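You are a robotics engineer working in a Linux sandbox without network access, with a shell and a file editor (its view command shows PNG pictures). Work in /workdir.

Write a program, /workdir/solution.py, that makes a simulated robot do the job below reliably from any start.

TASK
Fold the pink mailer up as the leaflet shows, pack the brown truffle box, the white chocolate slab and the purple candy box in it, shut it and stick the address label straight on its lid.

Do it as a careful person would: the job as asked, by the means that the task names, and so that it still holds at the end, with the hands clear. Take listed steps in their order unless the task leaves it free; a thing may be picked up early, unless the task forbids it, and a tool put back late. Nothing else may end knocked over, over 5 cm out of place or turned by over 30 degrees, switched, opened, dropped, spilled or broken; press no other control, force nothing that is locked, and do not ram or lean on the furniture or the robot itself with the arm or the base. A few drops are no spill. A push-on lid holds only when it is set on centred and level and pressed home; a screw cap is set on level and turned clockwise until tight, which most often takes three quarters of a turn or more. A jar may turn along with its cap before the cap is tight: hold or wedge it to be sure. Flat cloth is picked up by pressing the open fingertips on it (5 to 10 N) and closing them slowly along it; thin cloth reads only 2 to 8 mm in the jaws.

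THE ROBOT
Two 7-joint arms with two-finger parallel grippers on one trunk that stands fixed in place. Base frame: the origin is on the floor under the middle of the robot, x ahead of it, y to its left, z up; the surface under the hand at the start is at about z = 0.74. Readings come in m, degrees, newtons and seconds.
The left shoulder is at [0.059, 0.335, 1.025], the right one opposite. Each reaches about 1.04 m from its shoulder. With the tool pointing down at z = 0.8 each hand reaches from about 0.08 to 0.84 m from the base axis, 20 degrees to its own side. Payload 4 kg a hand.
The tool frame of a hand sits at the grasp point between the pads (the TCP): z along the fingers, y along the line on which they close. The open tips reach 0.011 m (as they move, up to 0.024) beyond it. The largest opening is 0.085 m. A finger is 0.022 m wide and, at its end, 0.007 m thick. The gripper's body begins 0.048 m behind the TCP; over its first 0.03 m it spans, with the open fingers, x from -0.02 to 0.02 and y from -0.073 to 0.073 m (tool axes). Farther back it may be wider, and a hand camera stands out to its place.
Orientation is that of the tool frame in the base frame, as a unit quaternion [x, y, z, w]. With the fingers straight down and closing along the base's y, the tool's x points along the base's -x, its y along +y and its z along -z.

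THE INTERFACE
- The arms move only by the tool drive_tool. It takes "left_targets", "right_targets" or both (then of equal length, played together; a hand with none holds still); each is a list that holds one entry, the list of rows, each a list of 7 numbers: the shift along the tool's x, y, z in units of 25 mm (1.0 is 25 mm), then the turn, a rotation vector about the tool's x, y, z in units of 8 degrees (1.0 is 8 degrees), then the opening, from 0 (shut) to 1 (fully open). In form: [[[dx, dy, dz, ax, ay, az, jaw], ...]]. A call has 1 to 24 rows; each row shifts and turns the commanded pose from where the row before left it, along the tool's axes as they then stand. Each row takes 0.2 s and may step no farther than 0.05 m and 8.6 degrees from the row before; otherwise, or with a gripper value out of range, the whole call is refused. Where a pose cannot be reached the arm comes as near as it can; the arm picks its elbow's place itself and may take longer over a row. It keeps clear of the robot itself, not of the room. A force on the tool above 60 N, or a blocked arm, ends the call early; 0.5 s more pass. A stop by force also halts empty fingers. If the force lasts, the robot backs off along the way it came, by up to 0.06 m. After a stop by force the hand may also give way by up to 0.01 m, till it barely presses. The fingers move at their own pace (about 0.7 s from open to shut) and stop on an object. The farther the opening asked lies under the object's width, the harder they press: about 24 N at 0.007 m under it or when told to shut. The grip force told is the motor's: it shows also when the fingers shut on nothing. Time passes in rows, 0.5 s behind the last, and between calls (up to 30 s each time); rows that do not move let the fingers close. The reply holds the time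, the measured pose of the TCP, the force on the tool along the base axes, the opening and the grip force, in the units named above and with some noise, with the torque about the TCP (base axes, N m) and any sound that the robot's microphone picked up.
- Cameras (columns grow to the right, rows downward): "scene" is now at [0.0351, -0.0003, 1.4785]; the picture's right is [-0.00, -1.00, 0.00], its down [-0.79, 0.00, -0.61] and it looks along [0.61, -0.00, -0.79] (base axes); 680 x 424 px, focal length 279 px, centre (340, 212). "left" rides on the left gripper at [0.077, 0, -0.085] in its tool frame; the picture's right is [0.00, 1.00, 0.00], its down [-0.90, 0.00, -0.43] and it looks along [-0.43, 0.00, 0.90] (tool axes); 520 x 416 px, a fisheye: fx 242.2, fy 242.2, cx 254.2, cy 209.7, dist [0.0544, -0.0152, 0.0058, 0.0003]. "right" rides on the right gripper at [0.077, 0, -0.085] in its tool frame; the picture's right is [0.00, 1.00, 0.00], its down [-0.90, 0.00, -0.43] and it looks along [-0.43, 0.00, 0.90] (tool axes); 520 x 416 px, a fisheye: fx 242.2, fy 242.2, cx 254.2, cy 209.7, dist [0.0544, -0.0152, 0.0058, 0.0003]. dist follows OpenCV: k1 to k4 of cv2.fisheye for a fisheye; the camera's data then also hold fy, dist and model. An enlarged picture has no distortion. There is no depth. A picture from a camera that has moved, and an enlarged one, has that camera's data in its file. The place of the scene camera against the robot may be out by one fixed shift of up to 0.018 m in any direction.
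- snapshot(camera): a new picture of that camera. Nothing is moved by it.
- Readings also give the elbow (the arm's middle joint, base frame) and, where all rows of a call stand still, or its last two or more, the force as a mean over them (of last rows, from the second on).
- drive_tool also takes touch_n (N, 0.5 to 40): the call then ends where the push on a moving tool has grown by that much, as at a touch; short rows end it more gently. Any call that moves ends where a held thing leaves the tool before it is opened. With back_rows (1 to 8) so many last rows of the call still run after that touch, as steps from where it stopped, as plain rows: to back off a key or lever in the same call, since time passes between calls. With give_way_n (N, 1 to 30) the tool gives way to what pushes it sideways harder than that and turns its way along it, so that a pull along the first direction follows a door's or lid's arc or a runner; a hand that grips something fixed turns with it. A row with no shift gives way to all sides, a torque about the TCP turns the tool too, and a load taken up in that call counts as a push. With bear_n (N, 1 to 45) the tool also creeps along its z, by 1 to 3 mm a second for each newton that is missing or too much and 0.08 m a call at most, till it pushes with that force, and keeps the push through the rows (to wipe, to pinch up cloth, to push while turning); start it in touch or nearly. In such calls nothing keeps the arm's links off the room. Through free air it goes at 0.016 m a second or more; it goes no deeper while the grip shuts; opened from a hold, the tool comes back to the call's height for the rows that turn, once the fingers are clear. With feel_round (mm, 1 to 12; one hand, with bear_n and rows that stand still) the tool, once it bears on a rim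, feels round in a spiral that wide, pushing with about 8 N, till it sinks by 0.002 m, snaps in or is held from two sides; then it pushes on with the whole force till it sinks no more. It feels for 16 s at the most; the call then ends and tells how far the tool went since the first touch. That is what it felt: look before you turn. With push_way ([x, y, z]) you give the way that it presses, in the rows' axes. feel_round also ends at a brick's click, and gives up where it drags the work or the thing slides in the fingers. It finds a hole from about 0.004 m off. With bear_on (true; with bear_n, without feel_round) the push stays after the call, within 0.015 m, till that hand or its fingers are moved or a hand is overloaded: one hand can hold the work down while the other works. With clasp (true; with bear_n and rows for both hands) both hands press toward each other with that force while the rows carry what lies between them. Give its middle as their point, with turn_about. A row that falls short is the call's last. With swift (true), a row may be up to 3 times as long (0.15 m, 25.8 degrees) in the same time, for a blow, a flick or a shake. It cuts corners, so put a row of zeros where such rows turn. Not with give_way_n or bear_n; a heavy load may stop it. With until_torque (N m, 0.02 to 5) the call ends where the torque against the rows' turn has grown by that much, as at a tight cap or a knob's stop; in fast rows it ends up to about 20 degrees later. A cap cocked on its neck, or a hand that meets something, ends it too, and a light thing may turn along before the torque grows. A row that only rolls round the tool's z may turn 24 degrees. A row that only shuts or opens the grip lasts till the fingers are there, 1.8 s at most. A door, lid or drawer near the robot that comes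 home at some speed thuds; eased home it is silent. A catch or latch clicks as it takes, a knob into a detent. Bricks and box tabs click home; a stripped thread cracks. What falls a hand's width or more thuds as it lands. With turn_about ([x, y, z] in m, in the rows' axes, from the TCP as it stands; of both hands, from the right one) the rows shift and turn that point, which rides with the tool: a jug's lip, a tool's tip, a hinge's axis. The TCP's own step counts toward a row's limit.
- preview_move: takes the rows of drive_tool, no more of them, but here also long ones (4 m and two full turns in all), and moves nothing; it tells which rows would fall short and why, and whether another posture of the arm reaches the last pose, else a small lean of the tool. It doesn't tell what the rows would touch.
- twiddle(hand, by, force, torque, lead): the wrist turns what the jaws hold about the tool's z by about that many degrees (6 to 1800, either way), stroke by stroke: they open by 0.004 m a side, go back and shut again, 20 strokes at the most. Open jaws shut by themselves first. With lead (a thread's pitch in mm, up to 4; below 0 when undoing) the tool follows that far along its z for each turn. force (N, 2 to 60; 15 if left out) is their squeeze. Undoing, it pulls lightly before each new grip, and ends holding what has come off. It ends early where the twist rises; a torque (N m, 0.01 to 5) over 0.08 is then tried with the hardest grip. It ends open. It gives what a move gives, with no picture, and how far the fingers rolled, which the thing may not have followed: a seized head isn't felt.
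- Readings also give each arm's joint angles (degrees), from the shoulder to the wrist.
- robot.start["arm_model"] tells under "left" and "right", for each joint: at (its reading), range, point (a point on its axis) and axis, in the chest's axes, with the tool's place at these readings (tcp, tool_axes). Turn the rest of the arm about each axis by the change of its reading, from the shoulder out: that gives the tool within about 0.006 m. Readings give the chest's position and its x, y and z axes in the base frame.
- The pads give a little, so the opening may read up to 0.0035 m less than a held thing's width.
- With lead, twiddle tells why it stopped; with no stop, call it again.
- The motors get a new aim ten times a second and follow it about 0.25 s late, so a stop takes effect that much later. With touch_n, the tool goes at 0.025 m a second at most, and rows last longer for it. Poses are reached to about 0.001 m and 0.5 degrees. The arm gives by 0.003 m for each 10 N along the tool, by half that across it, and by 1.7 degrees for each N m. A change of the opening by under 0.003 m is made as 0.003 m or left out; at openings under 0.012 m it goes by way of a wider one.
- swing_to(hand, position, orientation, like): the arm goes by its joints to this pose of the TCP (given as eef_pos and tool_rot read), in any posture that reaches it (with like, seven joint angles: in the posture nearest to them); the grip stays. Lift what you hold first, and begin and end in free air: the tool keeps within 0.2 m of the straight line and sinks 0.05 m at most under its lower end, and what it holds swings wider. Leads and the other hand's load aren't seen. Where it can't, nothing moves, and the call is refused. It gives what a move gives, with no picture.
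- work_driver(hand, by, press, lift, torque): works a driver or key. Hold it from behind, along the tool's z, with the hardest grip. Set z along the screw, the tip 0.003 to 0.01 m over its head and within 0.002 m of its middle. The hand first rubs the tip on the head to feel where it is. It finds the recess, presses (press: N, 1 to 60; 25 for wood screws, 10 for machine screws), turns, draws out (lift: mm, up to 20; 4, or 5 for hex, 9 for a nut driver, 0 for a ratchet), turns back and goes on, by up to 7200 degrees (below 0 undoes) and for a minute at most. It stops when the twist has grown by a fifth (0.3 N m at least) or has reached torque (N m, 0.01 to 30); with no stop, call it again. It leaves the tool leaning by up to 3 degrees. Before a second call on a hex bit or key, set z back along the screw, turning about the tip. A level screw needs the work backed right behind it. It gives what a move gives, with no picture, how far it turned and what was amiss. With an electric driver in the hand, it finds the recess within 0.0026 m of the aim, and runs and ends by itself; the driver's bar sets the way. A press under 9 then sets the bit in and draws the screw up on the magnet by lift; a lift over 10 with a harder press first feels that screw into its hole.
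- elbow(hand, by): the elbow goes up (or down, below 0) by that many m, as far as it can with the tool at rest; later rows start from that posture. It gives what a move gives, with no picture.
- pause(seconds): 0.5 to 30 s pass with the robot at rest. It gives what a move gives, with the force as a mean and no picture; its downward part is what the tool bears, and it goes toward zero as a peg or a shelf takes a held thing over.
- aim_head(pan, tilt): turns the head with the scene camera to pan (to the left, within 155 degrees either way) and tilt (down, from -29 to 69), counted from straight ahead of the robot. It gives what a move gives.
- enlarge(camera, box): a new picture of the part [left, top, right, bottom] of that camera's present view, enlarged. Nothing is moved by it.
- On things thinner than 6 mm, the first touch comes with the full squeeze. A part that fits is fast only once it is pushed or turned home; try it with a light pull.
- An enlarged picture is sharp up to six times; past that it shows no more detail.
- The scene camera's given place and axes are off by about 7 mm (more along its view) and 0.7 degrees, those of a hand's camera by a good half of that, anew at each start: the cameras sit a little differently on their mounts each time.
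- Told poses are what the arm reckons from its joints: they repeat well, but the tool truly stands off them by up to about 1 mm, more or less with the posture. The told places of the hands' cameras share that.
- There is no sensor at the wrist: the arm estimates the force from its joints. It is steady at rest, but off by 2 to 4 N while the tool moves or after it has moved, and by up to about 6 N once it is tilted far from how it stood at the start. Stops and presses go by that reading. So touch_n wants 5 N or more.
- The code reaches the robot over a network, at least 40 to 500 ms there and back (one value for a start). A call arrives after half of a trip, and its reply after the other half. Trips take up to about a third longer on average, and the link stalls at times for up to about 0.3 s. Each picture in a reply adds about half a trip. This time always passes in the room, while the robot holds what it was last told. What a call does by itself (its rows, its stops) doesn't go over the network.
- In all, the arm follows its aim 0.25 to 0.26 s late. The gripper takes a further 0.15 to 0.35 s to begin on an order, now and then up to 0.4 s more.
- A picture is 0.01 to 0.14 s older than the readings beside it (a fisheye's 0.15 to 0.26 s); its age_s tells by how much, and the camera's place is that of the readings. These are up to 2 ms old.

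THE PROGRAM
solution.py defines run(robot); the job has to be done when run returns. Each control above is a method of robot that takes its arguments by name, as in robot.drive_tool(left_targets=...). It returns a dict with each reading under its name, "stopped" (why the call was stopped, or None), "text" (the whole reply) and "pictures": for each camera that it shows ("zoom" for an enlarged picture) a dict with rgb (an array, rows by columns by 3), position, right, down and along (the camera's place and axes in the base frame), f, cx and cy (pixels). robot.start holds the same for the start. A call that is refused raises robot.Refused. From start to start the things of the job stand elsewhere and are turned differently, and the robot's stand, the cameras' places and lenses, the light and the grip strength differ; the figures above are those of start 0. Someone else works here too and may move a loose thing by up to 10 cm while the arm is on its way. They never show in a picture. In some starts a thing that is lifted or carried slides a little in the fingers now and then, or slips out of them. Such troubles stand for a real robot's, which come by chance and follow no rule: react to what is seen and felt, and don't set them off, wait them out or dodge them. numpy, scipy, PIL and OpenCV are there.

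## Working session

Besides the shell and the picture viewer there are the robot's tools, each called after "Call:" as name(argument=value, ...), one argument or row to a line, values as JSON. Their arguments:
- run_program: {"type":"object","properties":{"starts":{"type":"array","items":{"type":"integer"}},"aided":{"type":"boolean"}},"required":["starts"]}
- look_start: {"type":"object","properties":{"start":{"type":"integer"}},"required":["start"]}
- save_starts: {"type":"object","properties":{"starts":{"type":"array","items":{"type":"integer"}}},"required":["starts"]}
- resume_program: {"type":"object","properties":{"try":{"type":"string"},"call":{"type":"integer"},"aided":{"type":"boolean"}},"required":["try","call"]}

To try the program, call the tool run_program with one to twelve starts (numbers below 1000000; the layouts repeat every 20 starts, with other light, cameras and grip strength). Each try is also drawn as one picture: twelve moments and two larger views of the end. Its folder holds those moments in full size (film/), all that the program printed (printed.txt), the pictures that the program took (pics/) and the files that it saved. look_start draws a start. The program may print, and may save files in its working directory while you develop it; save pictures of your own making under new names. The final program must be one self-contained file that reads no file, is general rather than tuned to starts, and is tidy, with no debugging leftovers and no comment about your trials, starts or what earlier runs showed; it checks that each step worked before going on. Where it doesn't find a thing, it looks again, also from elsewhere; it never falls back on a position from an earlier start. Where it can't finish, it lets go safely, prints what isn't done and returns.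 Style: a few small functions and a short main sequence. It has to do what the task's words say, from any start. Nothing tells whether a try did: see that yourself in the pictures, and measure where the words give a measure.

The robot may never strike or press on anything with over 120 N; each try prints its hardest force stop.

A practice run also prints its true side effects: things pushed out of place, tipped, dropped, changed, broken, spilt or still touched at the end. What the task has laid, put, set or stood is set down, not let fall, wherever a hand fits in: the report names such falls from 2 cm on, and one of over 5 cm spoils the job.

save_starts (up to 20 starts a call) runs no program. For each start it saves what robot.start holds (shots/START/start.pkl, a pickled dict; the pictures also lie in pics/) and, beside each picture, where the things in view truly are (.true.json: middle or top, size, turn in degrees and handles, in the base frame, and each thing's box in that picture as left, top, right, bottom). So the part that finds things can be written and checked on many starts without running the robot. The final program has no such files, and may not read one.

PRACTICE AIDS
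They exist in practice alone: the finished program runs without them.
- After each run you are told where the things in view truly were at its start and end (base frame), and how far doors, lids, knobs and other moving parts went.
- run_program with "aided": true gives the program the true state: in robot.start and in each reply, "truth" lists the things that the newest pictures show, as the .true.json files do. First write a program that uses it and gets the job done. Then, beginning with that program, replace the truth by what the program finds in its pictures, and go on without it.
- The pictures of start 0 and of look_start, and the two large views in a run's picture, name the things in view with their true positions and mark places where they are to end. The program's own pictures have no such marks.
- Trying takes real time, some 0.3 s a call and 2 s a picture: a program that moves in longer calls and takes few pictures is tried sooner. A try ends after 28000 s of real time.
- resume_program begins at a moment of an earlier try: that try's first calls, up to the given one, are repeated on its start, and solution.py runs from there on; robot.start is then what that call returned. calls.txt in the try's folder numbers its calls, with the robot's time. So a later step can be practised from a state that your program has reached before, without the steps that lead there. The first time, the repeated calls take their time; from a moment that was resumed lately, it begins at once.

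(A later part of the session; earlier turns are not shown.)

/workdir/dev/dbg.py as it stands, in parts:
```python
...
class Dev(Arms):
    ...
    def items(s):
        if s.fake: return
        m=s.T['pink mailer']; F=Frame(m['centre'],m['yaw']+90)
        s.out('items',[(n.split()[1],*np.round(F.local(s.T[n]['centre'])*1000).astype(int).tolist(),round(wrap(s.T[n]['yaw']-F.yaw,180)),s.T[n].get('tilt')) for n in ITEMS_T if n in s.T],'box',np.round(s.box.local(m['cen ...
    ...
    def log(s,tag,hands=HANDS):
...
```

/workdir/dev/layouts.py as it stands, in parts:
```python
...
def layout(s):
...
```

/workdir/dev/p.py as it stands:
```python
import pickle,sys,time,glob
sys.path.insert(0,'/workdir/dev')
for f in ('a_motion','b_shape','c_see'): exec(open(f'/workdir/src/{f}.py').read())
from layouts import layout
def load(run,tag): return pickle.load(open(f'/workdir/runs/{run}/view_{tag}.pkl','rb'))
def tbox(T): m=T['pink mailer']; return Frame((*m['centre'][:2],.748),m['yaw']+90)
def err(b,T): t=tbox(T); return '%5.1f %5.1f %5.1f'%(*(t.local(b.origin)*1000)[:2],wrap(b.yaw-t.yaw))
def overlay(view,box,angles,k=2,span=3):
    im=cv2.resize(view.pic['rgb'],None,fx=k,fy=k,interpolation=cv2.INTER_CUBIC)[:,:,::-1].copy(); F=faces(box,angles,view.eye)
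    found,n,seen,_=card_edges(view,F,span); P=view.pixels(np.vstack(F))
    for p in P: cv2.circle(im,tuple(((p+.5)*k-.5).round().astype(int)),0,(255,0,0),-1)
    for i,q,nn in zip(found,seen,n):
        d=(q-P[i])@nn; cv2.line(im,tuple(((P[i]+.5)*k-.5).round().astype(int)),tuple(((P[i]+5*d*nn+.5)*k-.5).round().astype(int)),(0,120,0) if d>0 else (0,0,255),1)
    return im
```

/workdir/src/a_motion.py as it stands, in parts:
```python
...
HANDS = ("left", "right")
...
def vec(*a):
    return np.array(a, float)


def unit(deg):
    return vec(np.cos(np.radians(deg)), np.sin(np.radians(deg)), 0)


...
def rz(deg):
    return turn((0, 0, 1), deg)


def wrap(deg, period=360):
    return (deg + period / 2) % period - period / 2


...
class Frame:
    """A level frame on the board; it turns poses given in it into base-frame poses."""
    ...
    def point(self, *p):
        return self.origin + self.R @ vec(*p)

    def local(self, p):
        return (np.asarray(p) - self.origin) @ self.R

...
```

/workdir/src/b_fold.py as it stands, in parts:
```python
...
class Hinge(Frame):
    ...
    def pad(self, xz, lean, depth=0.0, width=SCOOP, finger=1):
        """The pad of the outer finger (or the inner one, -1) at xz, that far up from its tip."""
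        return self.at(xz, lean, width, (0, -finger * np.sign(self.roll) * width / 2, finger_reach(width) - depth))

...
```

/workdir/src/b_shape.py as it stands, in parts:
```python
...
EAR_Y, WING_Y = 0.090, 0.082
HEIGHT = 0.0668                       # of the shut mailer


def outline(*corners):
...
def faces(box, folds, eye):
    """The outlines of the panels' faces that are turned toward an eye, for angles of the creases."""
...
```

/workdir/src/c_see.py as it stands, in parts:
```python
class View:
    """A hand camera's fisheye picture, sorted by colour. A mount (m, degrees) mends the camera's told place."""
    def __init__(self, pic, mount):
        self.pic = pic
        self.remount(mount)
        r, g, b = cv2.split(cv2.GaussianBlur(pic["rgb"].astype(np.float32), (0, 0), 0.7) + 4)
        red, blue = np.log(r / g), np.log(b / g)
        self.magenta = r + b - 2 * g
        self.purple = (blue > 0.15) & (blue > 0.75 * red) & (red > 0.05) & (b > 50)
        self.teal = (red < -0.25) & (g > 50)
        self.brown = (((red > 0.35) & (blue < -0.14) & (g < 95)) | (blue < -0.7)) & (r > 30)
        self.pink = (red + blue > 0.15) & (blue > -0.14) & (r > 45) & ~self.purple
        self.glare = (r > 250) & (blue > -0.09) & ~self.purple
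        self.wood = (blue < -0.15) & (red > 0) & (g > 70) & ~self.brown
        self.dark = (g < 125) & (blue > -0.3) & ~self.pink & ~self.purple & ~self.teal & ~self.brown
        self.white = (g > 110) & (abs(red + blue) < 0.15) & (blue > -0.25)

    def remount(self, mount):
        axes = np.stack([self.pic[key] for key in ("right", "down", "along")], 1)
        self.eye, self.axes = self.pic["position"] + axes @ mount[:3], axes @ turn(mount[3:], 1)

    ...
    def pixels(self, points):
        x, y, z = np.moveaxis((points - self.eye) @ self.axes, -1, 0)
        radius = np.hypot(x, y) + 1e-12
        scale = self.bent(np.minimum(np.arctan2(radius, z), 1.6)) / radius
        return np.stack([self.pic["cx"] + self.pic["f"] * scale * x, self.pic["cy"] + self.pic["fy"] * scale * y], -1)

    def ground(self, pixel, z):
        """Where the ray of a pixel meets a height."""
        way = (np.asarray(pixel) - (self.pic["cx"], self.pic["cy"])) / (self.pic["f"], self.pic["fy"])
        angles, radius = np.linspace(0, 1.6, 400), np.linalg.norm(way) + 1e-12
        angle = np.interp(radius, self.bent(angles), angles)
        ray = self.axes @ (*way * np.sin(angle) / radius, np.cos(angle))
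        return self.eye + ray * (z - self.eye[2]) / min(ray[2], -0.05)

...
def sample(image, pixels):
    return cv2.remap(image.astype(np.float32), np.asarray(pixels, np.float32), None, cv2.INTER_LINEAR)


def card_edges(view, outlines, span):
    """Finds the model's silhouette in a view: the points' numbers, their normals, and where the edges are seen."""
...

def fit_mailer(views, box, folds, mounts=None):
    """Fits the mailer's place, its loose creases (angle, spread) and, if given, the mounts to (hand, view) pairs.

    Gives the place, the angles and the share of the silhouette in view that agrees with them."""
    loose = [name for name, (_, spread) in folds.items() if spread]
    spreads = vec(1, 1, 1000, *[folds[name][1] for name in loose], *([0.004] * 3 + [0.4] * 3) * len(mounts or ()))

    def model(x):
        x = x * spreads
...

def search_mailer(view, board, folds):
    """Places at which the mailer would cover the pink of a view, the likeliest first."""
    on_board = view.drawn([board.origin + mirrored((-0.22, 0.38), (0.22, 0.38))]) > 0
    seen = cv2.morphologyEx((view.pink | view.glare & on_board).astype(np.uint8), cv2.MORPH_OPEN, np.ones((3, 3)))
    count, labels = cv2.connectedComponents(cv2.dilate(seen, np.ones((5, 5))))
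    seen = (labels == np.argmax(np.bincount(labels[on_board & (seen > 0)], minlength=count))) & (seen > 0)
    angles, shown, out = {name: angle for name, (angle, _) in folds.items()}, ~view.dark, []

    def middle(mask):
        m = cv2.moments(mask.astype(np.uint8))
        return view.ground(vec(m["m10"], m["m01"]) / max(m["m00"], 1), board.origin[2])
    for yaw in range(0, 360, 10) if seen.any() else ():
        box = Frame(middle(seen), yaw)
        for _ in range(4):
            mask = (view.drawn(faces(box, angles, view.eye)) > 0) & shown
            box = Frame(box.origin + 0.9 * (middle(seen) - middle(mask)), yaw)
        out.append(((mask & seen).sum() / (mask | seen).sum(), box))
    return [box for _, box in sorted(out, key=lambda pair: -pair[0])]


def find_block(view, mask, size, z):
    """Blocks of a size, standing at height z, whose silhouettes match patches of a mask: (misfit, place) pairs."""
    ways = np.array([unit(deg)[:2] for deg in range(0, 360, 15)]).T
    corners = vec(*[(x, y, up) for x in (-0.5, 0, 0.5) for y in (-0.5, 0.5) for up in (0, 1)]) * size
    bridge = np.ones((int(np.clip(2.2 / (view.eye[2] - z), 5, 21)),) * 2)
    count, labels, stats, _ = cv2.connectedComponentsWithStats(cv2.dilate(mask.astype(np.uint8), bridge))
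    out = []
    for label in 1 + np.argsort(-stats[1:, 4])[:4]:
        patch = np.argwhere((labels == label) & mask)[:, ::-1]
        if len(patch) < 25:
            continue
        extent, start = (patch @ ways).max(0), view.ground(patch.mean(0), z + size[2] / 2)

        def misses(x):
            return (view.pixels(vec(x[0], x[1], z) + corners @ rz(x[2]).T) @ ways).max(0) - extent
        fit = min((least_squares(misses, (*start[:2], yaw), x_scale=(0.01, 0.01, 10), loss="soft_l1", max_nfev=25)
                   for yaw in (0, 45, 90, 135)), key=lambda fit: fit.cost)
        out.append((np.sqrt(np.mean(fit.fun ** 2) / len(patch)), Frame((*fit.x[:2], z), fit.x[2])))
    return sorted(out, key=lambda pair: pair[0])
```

```bash
cd /workdir && python3 - <<'E'
s=open('src/c_see.py').read()
a=s.index('def fit_mailer'); b=s.index('def search_mailer')
s=s[:a]+'''def fit_mailer(views, box, folds, mount=None):
    """Fits the mailer's place, its loose creases (angle, spread) and, if given, the camera's mount to some views.

    Gives the place, the angles and the share of the silhouette in view that agrees with them."""
    loose = [name for name, (_, spread) in folds.items() if spread]
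    spreads = vec(0.005, 0.005, 2, *[folds[name][1] for name in loose], *([0.004] * 3 + [0.4] * 3) * (mount is not None))

    def model(x):
        x = x * spreads
        angles = {name: angle for name, (angle, _) in folds.items()}
        angles.update({name: angles[name] + by for name, by in zip(loose, x[3:])})
        if mount is not None:
            mount[:] = x[-6:]
            for view in views:
                view.remount(mount)
        return Frame(box.origin + (x[0], x[1], 0), box.yaw + x[2]), angles

    def misses(x):
        place, angles = model(x)
        return np.hstack([((view.pixels(np.vstack(faces(place, angles, view.eye))[found]) - seen) * normals).sum(1)
                          for view, (found, normals, seen, _) in zip(views, edges)])

    def cost(x, scale):
        miss = misses(x) / scale
        return np.r_[miss / (1 + miss ** 2) ** 0.4, x * np.r_[[0.3] * 3, [1] * (len(x) - 3)]]
    x = np.zeros(len(spreads))
    for span in (16, 10, 5, 3, 3):
        place, angles = model(x)
        edges = [card_edges(view, faces(place, angles, view.eye), span) for view in views]
        if min(len(found) for found, *_ in edges) < 20:
            return place, angles, 0.0
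        x = least_squares(cost, x, args=(max(1.0, span / 4),), max_nfev=8).x
    return *model(x), float((abs(misses(x)) < 2).sum() / max(40, sum(edge[3] for edge in edges)))


'''+s[b:]
s+='''

def find_board(views, z):
    """The board's middle: wood lies just inside its outline, and bare table just outside."""
    grid = np.stack(np.meshgrid(np.arange(0.1, 1.0, 0.005), np.arange(-0.7, 0.7, 0.005), z, indexing="ij"), -1)[:, :, 0]
    wood = sum(sample(1.0 * view.wood - ~(view.wood | view.pink | view.dark), view.pixels(grid)) for view in views)
    rows, columns = (round(side / 0.01) * 2 + 1 for side in BOARD)
    band = np.pad(np.pad(np.zeros((rows - 6, columns - 6)), 3, constant_values=1), 3, constant_values=-1)
    score = cv2.filter2D(wood, -1, band, borderType=cv2.BORDER_CONSTANT)
    return Frame(grid[np.unravel_index(score.argmax(), score.shape)], 0)
'''
open('src/c_see.py','w').write(s)
s=open('src/b_shape.py').read()
s=s.replace('''HEIGHT = 0.0668                       # of the shut mailer
''','''HEIGHT = 0.0668                       # of the shut mailer
BOARD, FEEDER = (0.46, 0.8, 0.008), (0.12, 0.118, 0.075)
''')
open('src/b_shape.py','w').write(s)
E
cat > dev/p5.py <<'E'
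exec(open('/workdir/dev/p.py').read())
N={'brown truffle box':('brown',(.09,.04,.019)),'white chocolate slab':('teal',(.028,.04,.016)),'purple candy box':('purple',(.06,.042,.019))}
MT={}
def mount(run):
    if run not in MT:
        D=[load(run,t) for t in ('wide','blank')]; M=np.zeros(6); fit_mailer([View(d['pic'],M) for d in D],tbox(D[0]['T']),{},M); MT[run]=M
    return MT[run]
if __name__=='__main__':
  for s in (11,19,4,18):
    run=f'040_start{s}'; M=mount(run)
    V=[View(load(run,t)['pic'],M) for t in ('wide','blank')]
    print(s,'board',np.round((find_board(V[:1],.748).origin-layout(s)['parcel board']['centre'])*1000),np.round((find_board(V,.748).origin-layout(s)['parcel board']['centre'])*1000))
    for tag in ('wide','blank','item0','item1','item2','packed'):
        d=load(run,tag); v=View(d['pic'],M); o=[]
        for n,(c,size) in N.items():
            t=d['T'][n]; z=t['centre'][2]-t['size'][2]/2; z=.751 if z>.7495 else .748; r=find_block(v,getattr(v,c),size,z)
            F=Frame(t['centre'],t['yaw'])
            o.append('%-44s'%(' '.join('[%.3f %.0f,%.0f,%.0f]'%(m,*(F.local(f.origin)*1000)[:2],wrap(f.yaw-F.yaw,180)) for m,f in r[:2])))
        print('  %-6s'%tag,*o)
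E
python3 dev/p5.py
```

```text
Traceback (most recent call last):
  File "/workdir/dev/p5.py", line 12, in <module>
    print(s,'board',np.round((find_board(V[:1],.748).origin-layout(s)['parcel board']['centre'])*1000),np.round((find_board(V,.748).origin-layout(s)['parcel board']['centre'])*1000))
                              ~~~~~~~~~~^^^^^^^^^^^^
  File "<string>", line 158, in find_board
ValueError: too many values to unpack (expected 2)
```

```bash
cd /workdir && sed -i 's/for side in BOARD)/for side in BOARD[:2])/' src/c_see.py && python3 dev/p5.py
```

```text
11 board [-5.  0.  4.] [0. 0. 4.]
  wide   [0.297 -0,-1,10] [0.422 -181,33,-75]         [0.248 -7,-4,-22]                            [0.103 4,-2,-4]                             
  blank  [0.054 3,3,3] [0.479 146,-680,-79]           [0.257 -16,-2,-54]                           [0.602 16,-22,-88]                          
  item0  [0.031 2,1,-0] [0.203 475,-434,3]            [0.090 -6,-1,6]                              [0.119 -6,-5,4]                             
  item1  [0.262 101,592,68] [0.847 -530,802,-42]      [0.132 -11,0,-0]                                                                         
  item2  [0.557 169,558,-7] [0.888 37,134,-57]                                                     [0.082 8,-2,-0]                             
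  packed [0.167 -7,-2,15] [0.343 13,130,-26]          [0.095 -2,-3,1]                              [0.078 1,2,-1]                              
19 board [ 5. -5.  4.] [ 5. -5.  4.]
  wide   [0.173 1,3,4]                                [0.132 -0,3,-2]                              [0.074 1,0,-3]                              
  blank  [0.056 0,1,3]                                [0.146 3,2,-10]                              [0.069 1,-2,-1]                             
  item0  [0.034 -1,1,0] [0.947 -217,-204,33]                                                       [0.051 -1,-1,-0]                            
  item1  [0.399 613,-1224,-57] [0.874 484,-983,-59]   [0.110 5,0,0]                                [0.060 -1,-2,11]                            
  item2  [1.048 -338,-601,33] [3.547 -278,-635,56]                                                 [0.042 -1,-0,-0]                            
  packed [0.142 -360,-301,40] [0.592 14,-27,77]       [0.085 1,-0,3]                               [0.108 -0,0,-0]                             
4 board [ 5. -5.  4.] [ 5. -5.  4.]
  wide   [0.074 -1,-1,5]                              [0.138 4,1,7]                                [0.078 5,-2,-8]                             
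  blank  [0.062 -0,-2,3]                                                                           [0.065 3,-3,-1]                             
  item0  [0.029 -1,-2,-0] [0.784 -292,34,-15]         [0.070 1,-0,-1]                              [0.057 1,-3,-1]                             
  item1  [0.270 -20,115,-21] [0.373 -287,-328,27]     [0.113 7,1,-0]                               [0.073 6,-2,-3]                             
  item2  [0.215 -17,112,11] [0.316 3,-0,3]                                                         [0.069 7,0,-0]                              
  packed [0.046 0,-1,2] [0.414 -5,142,-39]            [0.103 1,1,2]                                [0.073 0,1,-3]                              
18 board [ 5. -5.  4.] [ 5. -5.  4.]
  wide   [0.061 1,-1,-1]                              [0.125 -1,-2,-10]                            [0.082 2,1,3]                               
  blank  [0.424 -30,-5,-29]                           [0.207 -3,-4,-25]                            [0.797 -7,-25,-51]                          
  item0  [0.039 -0,-0,-0] [1.670 -340,103,-15]        [0.083 -1,-1,-0]                             [0.040 -0,0,-2]                             
  item1  [0.038 2,-0,2] [2.998 -337,61,-33]           [0.091 -3,1,-0]                              [0.057 -4,-1,-0]                            
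  item2  [0.059 -1,-1,3] [0.438 186,-110,77]          [0.080 0,-1,-1]                              [0.048 1,1,-0]                              
  packed [0.090 -2,-4,-9] [0.939 18,263,-56]          [0.181 -3,-1,-26]                            [0.050 -1,-1,-1]                            
```

```bash
cd /workdir && cat > dev/p6.py <<'E'
__name__='x'; exec(open('/workdir/dev/p5.py').read())
rows=[]
for s in (11,19,4,18):
    run=f'040_start{s}'; M=mount(run); row=[]
    for i,(n,(c,size)) in enumerate(N.items()):
      for tag in (f'item{i}','packed'):
        d=load(run,tag); v=View(d['pic'],M); t=d['T'][n]; F=Frame(t['centre'],t['yaw'])
        u=v.pixels(F.origin).round().astype(int); k=2.2 if 0 else 2; R=62
        im=v.pic['rgb'][:,:,::-1].copy(); big=cv2.resize(im,None,fx=k,fy=k,interpolation=cv2.INTER_CUBIC)
        m=cv2.resize(getattr(v,c).astype(np.uint8),None,fx=k,fy=k,interpolation=cv2.INTER_NEAREST)
        cv2.drawContours(big,cv2.findContours(m,cv2.RETR_LIST,cv2.CHAIN_APPROX_NONE)[0],-1,(0,0,255),1)
        for x in(-.5,.5):
            for y in (-.5,.5):
                for z in (-.5,.5): cv2.circle(big,tuple((v.pixels(F.point(*(vec(x,y,z)*size)))*k+.5).round().astype(int)),2,(255,0,0),-1)
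        big=cv2.copyMakeBorder(big,R*k,R*k,R*k,R*k,cv2.BORDER_CONSTANT); row.append(big[u[1]*k:u[1]*k+2*R*k,u[0]*k:u[0]*k+2*R*k])
    rows.append(np.hstack(row))
cv2.imwrite('pics/a.png',np.vstack(rows))
E
python3 dev/p6.py
```

```text
(no output)
```

View /workdir/pics/a.png

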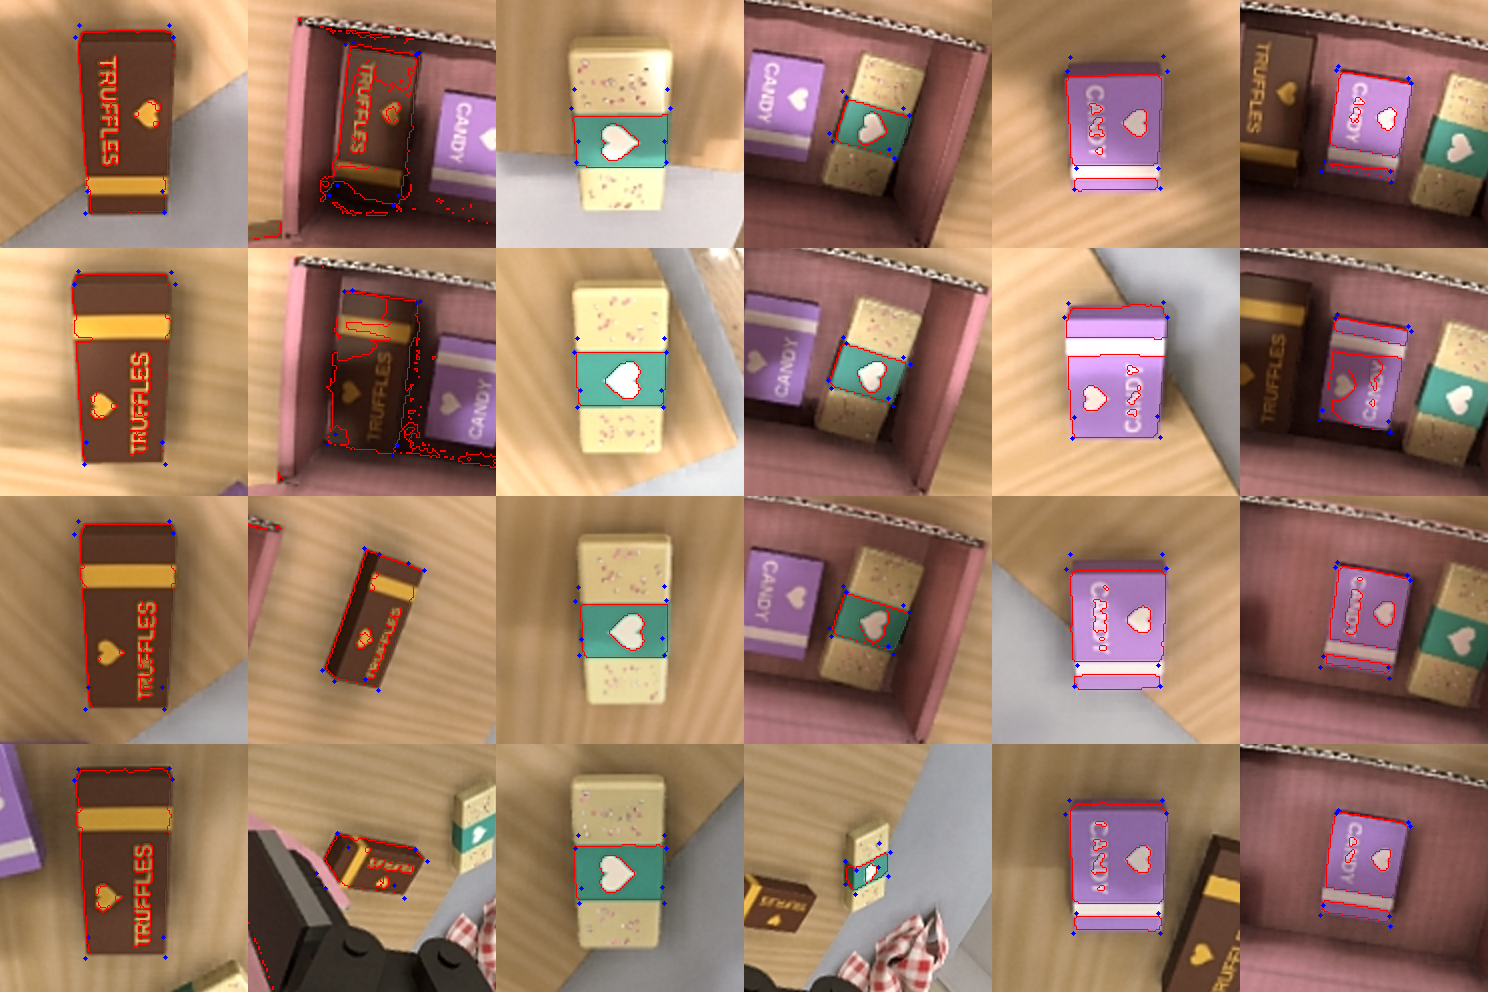

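```bash
cd /workdir && cat > dev/p7.py <<'E'
__name__='x'; exec(open('/workdir/dev/p5.py').read())
def at(v,P):
    c=sample(cv2.GaussianBlur(v.pic['rgb'].astype(np.float32),(0,0),1.0)+4,v.pixels(np.array(P))[None])[0]
    c=np.median(c,0); return '(%3.0f %.2f %.2f)'%(c[1],np.log(c[0]/c[1]),np.log(c[2]/c[1]))
for s in (11,19,4,18):
    run=f'040_start{s}'; M=mount(run)
    d=load(run,'item2'); v=View(d['pic'],M); t=d['T']['purple candy box']; F=Frame(t['centre'],t['yaw']); e=np.sign(F.local(v.eye)[0])
    print(s,'candy end',at(v,[F.point(e*.03,y,0) for y in(-.01,0,.01)]),'top',at(v,[F.point(0,y,.0095) for y in(-.017,.017)]),end=' ')
    d=load(run,'item0'); v=View(d['pic'],M); t=d['T']['brown truffle box']; F=Frame(t['centre'],t['yaw']); e=np.sign(F.local(v.eye)[0])
    print('truffle end',at(v,[F.point(e*.045,y,0) for y in(-.01,0,.01)]),'top',at(v,[F.point(x,y,.0095) for y in(-.016,0,.016) for x in (-.04,.04,-.015,.015)]),end=' ')
    d=load(run,'packed'); v=View(d['pic'],M); t=d['T']['brown truffle box']; F=Frame(t['centre'],t['yaw']); B=tbox(d['T'])
    print('in box',at(v,[F.point(x,y,.0095) for y in(-.016,0,.016) for x in (-.04,.04,-.015,.015)]),'floor',at(v,[B.point(.045,y,.003) for y in(-.03,-.025,-.02)]),'wood',np.median(v.pic['rgb'][v.wood][:,1]))
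E
python3 dev/p7.py
```

```text
11 candy end ( 68 0.37 0.01) top (120 0.33 0.41) truffle end ( 73 0.34 -0.40) top ( 58 0.49 -0.34) in box ( 67 0.38 -0.27) floor ( 28 0.56 -0.09) wood 176.0
19 candy end (104 0.29 0.32) top (143 0.29 0.42) truffle end ( 65 0.38 -0.39) top ( 70 0.44 -0.35) in box ( 31 0.59 -0.34) floor ( 17 0.71 -0.11) wood 178.0
4 candy end ( 78 0.34 0.04) top (150 0.29 0.38) truffle end ( 49 0.45 -0.44) top ( 55 0.48 -0.37) in box ( 63 0.43 -0.38) floor ( 79 0.46 -0.10) wood 152.0
18 candy end ( 71 0.34 0.30) top (115 0.28 0.43) truffle end ( 44 0.37 -0.39) top ( 55 0.41 -0.30) in box ( 80 0.38 -0.44) floor ( 76 0.41 -0.08) wood 149.0
```

```bash
cd /workdir && python3 - <<'E'
s=open('src/c_see.py').read()
s=s.replace("(red > 0.35) & (blue < -0.14) & (g < 95)) | (blue < -0.7)","(red > 0.35) & (blue < -0.22) & (g < 0.5 * light)) | (blue < -0.75)")
s=s.replace('''        self.magenta = r + b - 2 * g
''','''        light = np.percentile(g[:240, 100:420], 80)
        self.magenta = r + b - 2 * g
''')
s=s.replace("self.dark = (g < 125)","self.dark = (g < 0.62 * light)")
a=s.index('def find_block'); b=s.index('def find_board')
s=s[:a]+'''def find_block(view, mask, size, z):
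    """Blocks of a size, standing at height z, whose silhouettes match patches of a mask: (misfit, place) pairs.

    How far the colour shows down the block's sides is left open."""
    ways = np.array([unit(deg)[:2] for deg in range(0, 360, 15)]).T
    top = vec(*[(x, y, 1) for x in (-0.5, 0, 0.5) for y in (-0.5, 0.5)]) * size
    bridge = np.ones((int(np.clip(2.2 / (view.eye[2] - z), 5, 21)),) * 2)
    _, labels, stats, _ = cv2.connectedComponentsWithStats(cv2.dilate(mask.astype(np.uint8), bridge))
    out = []
    for label in 1 + np.argsort(-stats[1:, 4])[:5]:
        patch = np.argwhere((labels == label) & mask)[:, ::-1]
        if len(patch) < 25:
            continue
        extent, start = (patch @ ways).max(0), view.ground(patch.mean(0), z + size[2])

        def misses(x):
            corners = vec(x[0], x[1], z) + top @ rz(x[2]).T
            return (view.pixels(np.r_[corners, corners - (0, 0, np.clip(x[3], 0, 1) * size[2])]) @ ways).max(0) - extent
        fit = min((least_squares(misses, (*start[:2], yaw, 0.5), x_scale=(0.01, 0.01, 10, 1), loss="soft_l1", max_nfev=20)
                   for yaw in (0, 45, 90, 135)), key=lambda fit: fit.cost)
        out.append((fit.fun.std() / np.ptp(patch @ ways, axis=0).mean() + abs(fit.fun.mean()) / np.ptp(patch @ ways, axis=0).mean(), Frame((*fit.x[:2], z), fit.x[2])))
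    return sorted(out, key=lambda pair: pair[0])


'''+s[b:]
s=s.replace("out.append((fit.fun.std() / np.ptp(patch @ ways, axis=0).mean() + abs(fit.fun.mean()) / np.ptp(patch @ ways, axis=0).mean(), Frame","out.append((np.sqrt(np.mean(fit.fun ** 2)) / np.ptp(patch @ ways, axis=0).mean(), Frame")
open('src/c_see.py','w').write(s)
E
python3 dev/p5.py
```

```text
11 board [5. 0. 4.] [5. 0. 4.]
  wide   [0.028 -4,-6,1] [0.075 -469,-179,-26]        [0.071 1,4,-11]                              [0.038 1,1,-0]                              
  blank  [0.035 -9,-5,4] [0.163 -314,36,40]           [0.062 -4,1,5]                               [0.317 17,-2,-88]                           
  item0  [0.015 -1,1,1] [0.090 474,-433,3]            [0.019 -2,2,0]                               [0.033 7,1,4]                               
  item1  [0.183 -524,1072,88] [0.186 -276,362,-78]    [0.026 -3,0,1]                                                                           
  item2  [0.170 -1372,354,-71] [0.204 -227,405,-38]                                                [0.029 2,-1,1]                              
  packed [0.050 2,2,1] [0.175 248,-104,-29]           [0.041 -0,-1,-0]                             [0.048 -0,2,-1]                             
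19 board [ 5. -5.  4.] [ 5. -5.  4.]
  wide   [0.026 3,6,1]                                [0.043 -3,-4,-1]                             [0.032 0,8,1]                               
  blank  [0.026 6,9,5]                                [0.041 -4,-5,-11]                            [0.030 0,6,-2]                              
  item0  [0.016 3,1,1] [0.460 145,219,74]                                                          [0.038 5,8,-1]                              
  item1                                               [0.030 -0,0,-0]                              [0.054 6,7,-54]                             
  item2                                                                                            [0.022 2,-0,0]                              
  packed [0.076 -0,-2,2] [0.454 -42,-121,65]          [0.037 -0,-2,1]                              [0.065 1,-0,1]                              
4 board [ 5. -5.  4.] [ 5. -5.  4.]
  wide   [0.024 5,7,3]                                [0.042 -1,4,4]                               [0.040 -2,6,-2]                             
  blank  [0.020 8,4,4]                                                                             [0.027 1,5,-0]                              
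  item0  [0.014 3,-2,0]                               [0.023 2,6,-3]                               [0.020 3,5,-3]                              
  item1  [0.132 -14,2,-2] [0.273 -39,129,7]           [0.032 2,2,-0]                               [0.040 -1,2,-3]                             
  item2  [0.091 -31,99,12] [0.095 -14,-6,2]                                                        [0.023 2,0,-1]                              
  packed [0.019 2,4,0] [0.436 -64,147,6]              [0.046 -1,-1,1]                              [0.041 -1,1,-2]                             
18 board [ 5. -5.  4.] [ 5. -5.  4.]
  wide   [0.021 8,-1,0]                               [0.044 4,6,-11]                              [0.023 -5,4,-2]                             
  blank  [0.213 -13,-12,-23]                          [0.056 7,4,-16]                              [0.508 -19,-9,-51]                          
  item0  [0.019 3,-0,1]                               [0.027 2,4,-4]                               [0.018 -2,3,-1]                             
  item1  [0.019 1,-4,1]                               [0.023 2,1,-0]                               [0.023 -0,4,-0]                             
  item2  [0.017 5,3,3] [0.173 193,-91,-76]            [0.031 1,5,-2]                               [0.021 -3,1,-2]                             
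  packed [0.040 9,-9,-9]                              [0.055 7,7,-19]                              [0.031 -2,-1,-0]                            
```

```bash
cd /workdir && python3 - <<'E'
s=open('src/c_see.py').read()
a=s.index('def find_block'); b=s.index('def find_board')
s=s[:a]+'''def find_block(view, mask, size, z):
    """Blocks of a size, standing at height z, whose silhouettes or top faces match patches of a mask.

    Gives (misfit, place) pairs, the best first."""
    ways = np.array([unit(deg)[:2] for deg in range(0, 360, 15)]).T
    block = vec(*[(x, y, up) for up in (1, 0) for x in (-0.5, 0, 0.5) for y in (-0.5, 0.5)]) * size
    bridge = np.ones((int(np.clip(2.2 / (view.eye[2] - z), 5, 21)),) * 2)
    _, labels, stats, _ = cv2.connectedComponentsWithStats(cv2.dilate(mask.astype(np.uint8), bridge))
    out = []
    for label in 1 + np.argsort(-stats[1:, 4])[:5]:
        patch = np.argwhere((labels == label) & mask)[:, ::-1]
        if len(patch) < 25:
            continue
        extent, start = (patch @ ways).max(0), view.ground(patch.mean(0), z + size[2])

        def misses(x, corners):
            return (view.pixels(vec(x[0], x[1], z) + corners @ rz(x[2]).T) @ ways).max(0) - extent - np.tanh(x[3]) - 1
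        fit = min((least_squares(misses, (*start[:2], yaw, 0), x_scale=(0.01, 0.01, 10, 1), args=(corners,), loss="soft_l1", max_nfev=12)
                   for yaw in (0, 60, 120) for corners in (block, block[:6])), key=lambda fit: fit.cost)
        out.append((np.sqrt(np.mean(fit.fun ** 2)) / np.ptp(patch @ ways, axis=0).mean(), Frame((*fit.x[:2], z), fit.x[2])))
    return sorted(out, key=lambda pair: pair[0])


'''+s[b:]
open('src/c_see.py','w').write(s)
E
time python3 dev/p5.py
```

```text
11 board [5. 0. 4.] [5. 0. 4.]
  wide   [0.009 -1,0,0] [0.075 -469,-179,-26]         [0.042 1,4,-8]                               [0.013 1,2,0]                               
  blank  [0.012 1,2,-0] [0.163 -314,36,40]            [0.034 -3,0,13]                              [0.215 16,3,-87]                            
  item0  [0.008 1,1,0] [0.091 471,-431,62]            [0.012 -2,2,-0]                              [0.030 7,1,4]                               
  item1  [0.167 -273,362,-76] [0.194 -530,1094,24]    [0.008 -3,0,1]                                                                           
  item2  [0.151 -223,403,-44] [0.170 -1373,354,-70]                                                [0.008 1,-1,1]                              
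  packed [0.029 1,3,1] [0.151 246,-105,-32]           [0.017 0,-1,1]                               [0.014 -1,2,1]                              
19 board [ 5. -5.  4.] [ 5. -5.  4.]
  wide   [0.007 1,2,0]                                [0.015 -1,1,3]                               [0.014 1,1,0]                               
  blank  [0.007 2,2,1]                                [0.039 -4,-5,-8]                             [0.020 0,-0,-5]                             
  item0  [0.004 0,1,1] [0.400 142,217,78]                                                          [0.012 -0,0,0]                              
  item1                                               [0.005 -1,0,0]                               [0.011 1,-0,1]                              
  item2                                                                                            [0.012 -0,0,-2]                             
  packed [0.055 1,-3,2] [0.394 -39,-118,67]           [0.016 -1,-2,-1]                             [0.035 2,-1,3]                              
4 board [ 5. -5.  4.] [ 5. -5.  4.]
  wide   [0.009 1,0,0]                                [0.024 -1,4,3]                               [0.011 4,-1,-0]                             
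  blank  [0.010 2,-0,-0]                                                                           [0.013 3,-1,-3]                             
  item0  [0.004 0,-2,0]                               [0.012 1,1,0]                                [0.013 2,-1,1]                              
  item1  [0.103 -16,3,-1] [0.233 -41,129,6]           [0.008 1,2,1]                                [0.028 4,-0,1]                              
  item2  [0.070 -17,-9,-1] [0.091 -31,99,12]                                                       [0.011 1,0,-1]                              
  packed [0.005 1,0,-0] [0.374 -60,147,7]             [0.018 -1,-1,-1]                             [0.009 -2,1,0]                              
18 board [ 5. -5.  4.] [ 5. -5.  4.]
  wide   [0.007 2,-1,-0]                              [0.020 -0,-1,-1]                             [0.018 -5,4,-2]                             
  blank  [0.151 -10,-15,-24]                          [0.047 -2,-2,-7]                             [0.376 -23,-5,-52]                          
  item0  [0.007 1,-0,0]                               [0.014 -0,0,2]                               [0.005 -1,1,-0]                             
  item1  [0.006 1,-1,0]                               [0.007 2,1,-1]                               [0.010 -3,-0,-1]                            
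  item2  [0.011 1,-0,1] [0.141 192,-90,-78]           [0.021 0,0,-0]                               [0.011 0,1,-1]                              
  packed [0.032 1,-5,-4]                              [0.042 -2,0,-8]                              [0.007 -2,-1,1]                             
real	0m5.285s
user	0m5.272s
sys	0m0.121s
```

```bash
cd /workdir && cat > dev/p8.py <<'E'
__name__='x'; exec(open('/workdir/dev/p5.py').read())
SIDES={f'{h} {k}':(a,0) for h in HANDS for k,a in (('outer',90),('rim',88),('inner',92),('front ear',90),('back ear',90))}
OPENB={**SIDES,'front':(89.5,0),'back':(89.5,0),'lid':(0,3),'flap':(11,6)}
SHUT={**OPENB,'lid':(91,0),'flap':(90,0),'left wing':(92,0),'right wing':(92,0)}
rng=np.random.default_rng(0); ims=[]
def test(run,tag,folds,mrun=None,show=False):
    d=load(run,tag); v=View(d['pic'],mount(mrun or run)); T=d['T']; t=tbox(T); s=int(run.split('start')[1])
    board=Frame((*layout(s)['parcel board']['centre'][:2],.748),0); o=[]
    t0=time.time()
    for g in (t,Frame(t.origin+(*rng.normal(0,.006,2),0),t.yaw+rng.normal(0,3)),search_mailer(v,board,folds)[0]):
        b,a,q=fit_mailer([v],g,folds); o.append('%s q%.2f'%(err(b,T),q))
    print(run,'%-7s'%tag,' | '.join(o),'init',err(g,T),{k:round(x) for k,x in a.items() if folds[k][1]},'%.1fs'%(time.time()-t0))
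    if show: ims.append(overlay(v,b,a)[:700])
for s in (11,19,4,18):
    r=f'040_start{s}'
    test(r,'turned',{'front':(57,8)})
    for tag in ('open','held1','packed'): test(r,tag,OPENB,show=s==19 and tag!='packed')
test('042_start11','shut',SHUT,'040_start11',True); test('044_start11','labelled',SHUT,'040_start11')
test('037_start4','eared',{'front':(90,2),'back':(90,6),'lid':(0,2),'flap':(11,6),'left front ear':(88,5),'left back ear':(88,5),'right front ear':(0,10),'right back ear':(0,10)},show=True)
cv2.imwrite('pics/a.png',np.vstack([np.hstack(ims[:2]),np.hstack(ims[2:4])]))
E
python3 dev/p8.py
```

```text
040_start11 turned    2.3   0.5   0.6 q0.98 |   2.3   0.5   0.6 q0.98 |   2.3   0.5   0.6 q0.98 init   1.9  -1.6   1.0 {'front': 54} 0.6s
040_start11 open      5.3   1.7  -0.4 q0.58 |   5.3   1.7  -0.4 q0.59 |   5.3   1.7  -0.4 q0.58 init   2.1   0.9   0.0 {'lid': 3, 'flap': 8} 0.8s
040_start11 held1     1.0   2.0  -0.4 q0.87 |   1.1   2.0  -0.4 q0.87 |  41.0  85.6 -100.0 q0.00 init  41.0  85.6 -100.0 {'lid': 0, 'flap': 11} 0.6s
040_start11 packed    4.6   1.9  -0.2 q0.47 |   4.6   1.9  -0.2 q0.47 |   4.6   1.9  -0.2 q0.47 init  15.0   2.1   0.0 {'lid': 3, 'flap': 7} 0.8s
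040_start19 turned   -1.2   1.3   0.4 q0.99 |  -1.2   1.3   0.4 q0.99 |  -1.2   1.3   0.4 q0.99 init  -0.9   1.1   1.0 {'front': 58} 0.6s
040_start19 open      2.8  -0.5   0.2 q0.76 |   2.8  -0.5   0.2 q0.76 |   2.8  -0.5   0.2 q0.76 init   4.0   1.3   0.0 {'lid': 2, 'flap': 7} 0.8s
040_start19 held1     0.7   0.6   0.2 q0.96 |   0.7   0.6   0.2 q0.96 |  33.7 -10.0 -140.0 q0.00 init  34.8 -20.2 -140.0 {'lid': 0, 'flap': 11} 0.8s
040_start19 packed    3.0  -0.2   0.2 q0.64 |   3.0  -0.2   0.2 q0.63 |   3.0  -0.2   0.2 q0.63 init  18.8   1.5   0.0 {'lid': 3, 'flap': 7} 0.8s
040_start4 turned    1.1   2.1  -0.4 q1.00 |   1.1   2.1  -0.4 q1.00 |   1.1   2.1  -0.4 q1.00 init   1.1   2.2  -1.0 {'front': 56} 0.6s
040_start4 open      3.4   1.0   0.1 q0.65 |   3.4   0.9   0.1 q0.66 |   3.4   1.0   0.1 q0.65 init   2.4   1.9   0.0 {'lid': 3, 'flap': 7} 0.8s
040_start4 held1    -0.5   2.0   0.1 q0.93 |  -0.5   2.0   0.1 q0.94 |  36.2  40.6 -90.1 q0.31 init  22.8  62.8 -80.0 {'lid': 0, 'flap': 11} 0.7s
040_start4 packed    3.4   0.8   0.4 q0.59 |   3.4   0.8   0.4 q0.60 |   3.4   0.7   0.4 q0.60 init  19.2  10.5 -10.0 {'lid': 3, 'flap': -3} 0.8s
040_start18 turned   -0.4   0.2  -0.1 q1.01 |  -0.4   0.2  -0.1 q1.01 |  -0.4   0.2  -0.1 q1.01 init  -0.2   0.1  -1.0 {'front': 56} 0.7s
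040_start18 open      0.2  -0.4   0.3 q0.58 |   0.1  -0.4   0.3 q0.59 |   0.1  -0.4   0.3 q0.58 init   1.3   0.1   0.0 {'lid': 0, 'flap': 11} 0.8s
040_start18 held1    -0.1   0.4   0.1 q0.92 |  -0.1   0.4   0.1 q0.92 |  44.9  52.4 -79.0 q0.17 init  45.8  56.8 -80.0 {'lid': 2, 'flap': 11} 0.8s
040_start18 packed   -0.4  -0.9   0.3 q0.58 |  -0.4  -0.9   0.3 q0.58 |  -0.4  -0.9   0.3 q0.58 init   5.8  -0.4   0.0 {'lid': 0, 'flap': 10} 0.8s
042_start11 shut      2.6   2.1  -0.1 q0.83 |   2.6   2.2  -0.1 q0.82 |   2.6   2.2  -0.1 q0.83 init   0.6   1.7   3.0 {} 0.7s
044_start11 labelled   1.8   1.8   0.4 q0.80 |   1.8   1.8   0.4 q0.80 |   1.8   1.8   0.3 q0.80 init   0.1   4.7  -4.0 {} 0.7s
037_start4 eared    -2.7   2.2  -0.0 q0.66 |  -2.7   2.3  -0.0 q0.65 |  -2.7   2.2  -0.0 q0.64 init   4.5  -1.8   7.0 {'front': 90, 'back': 93, 'lid': -1, 'flap': 11, 'left front ear': 87, 'left back ear': 89, 'right front ear': 1, 'right back ear': 0} 1.0s
```

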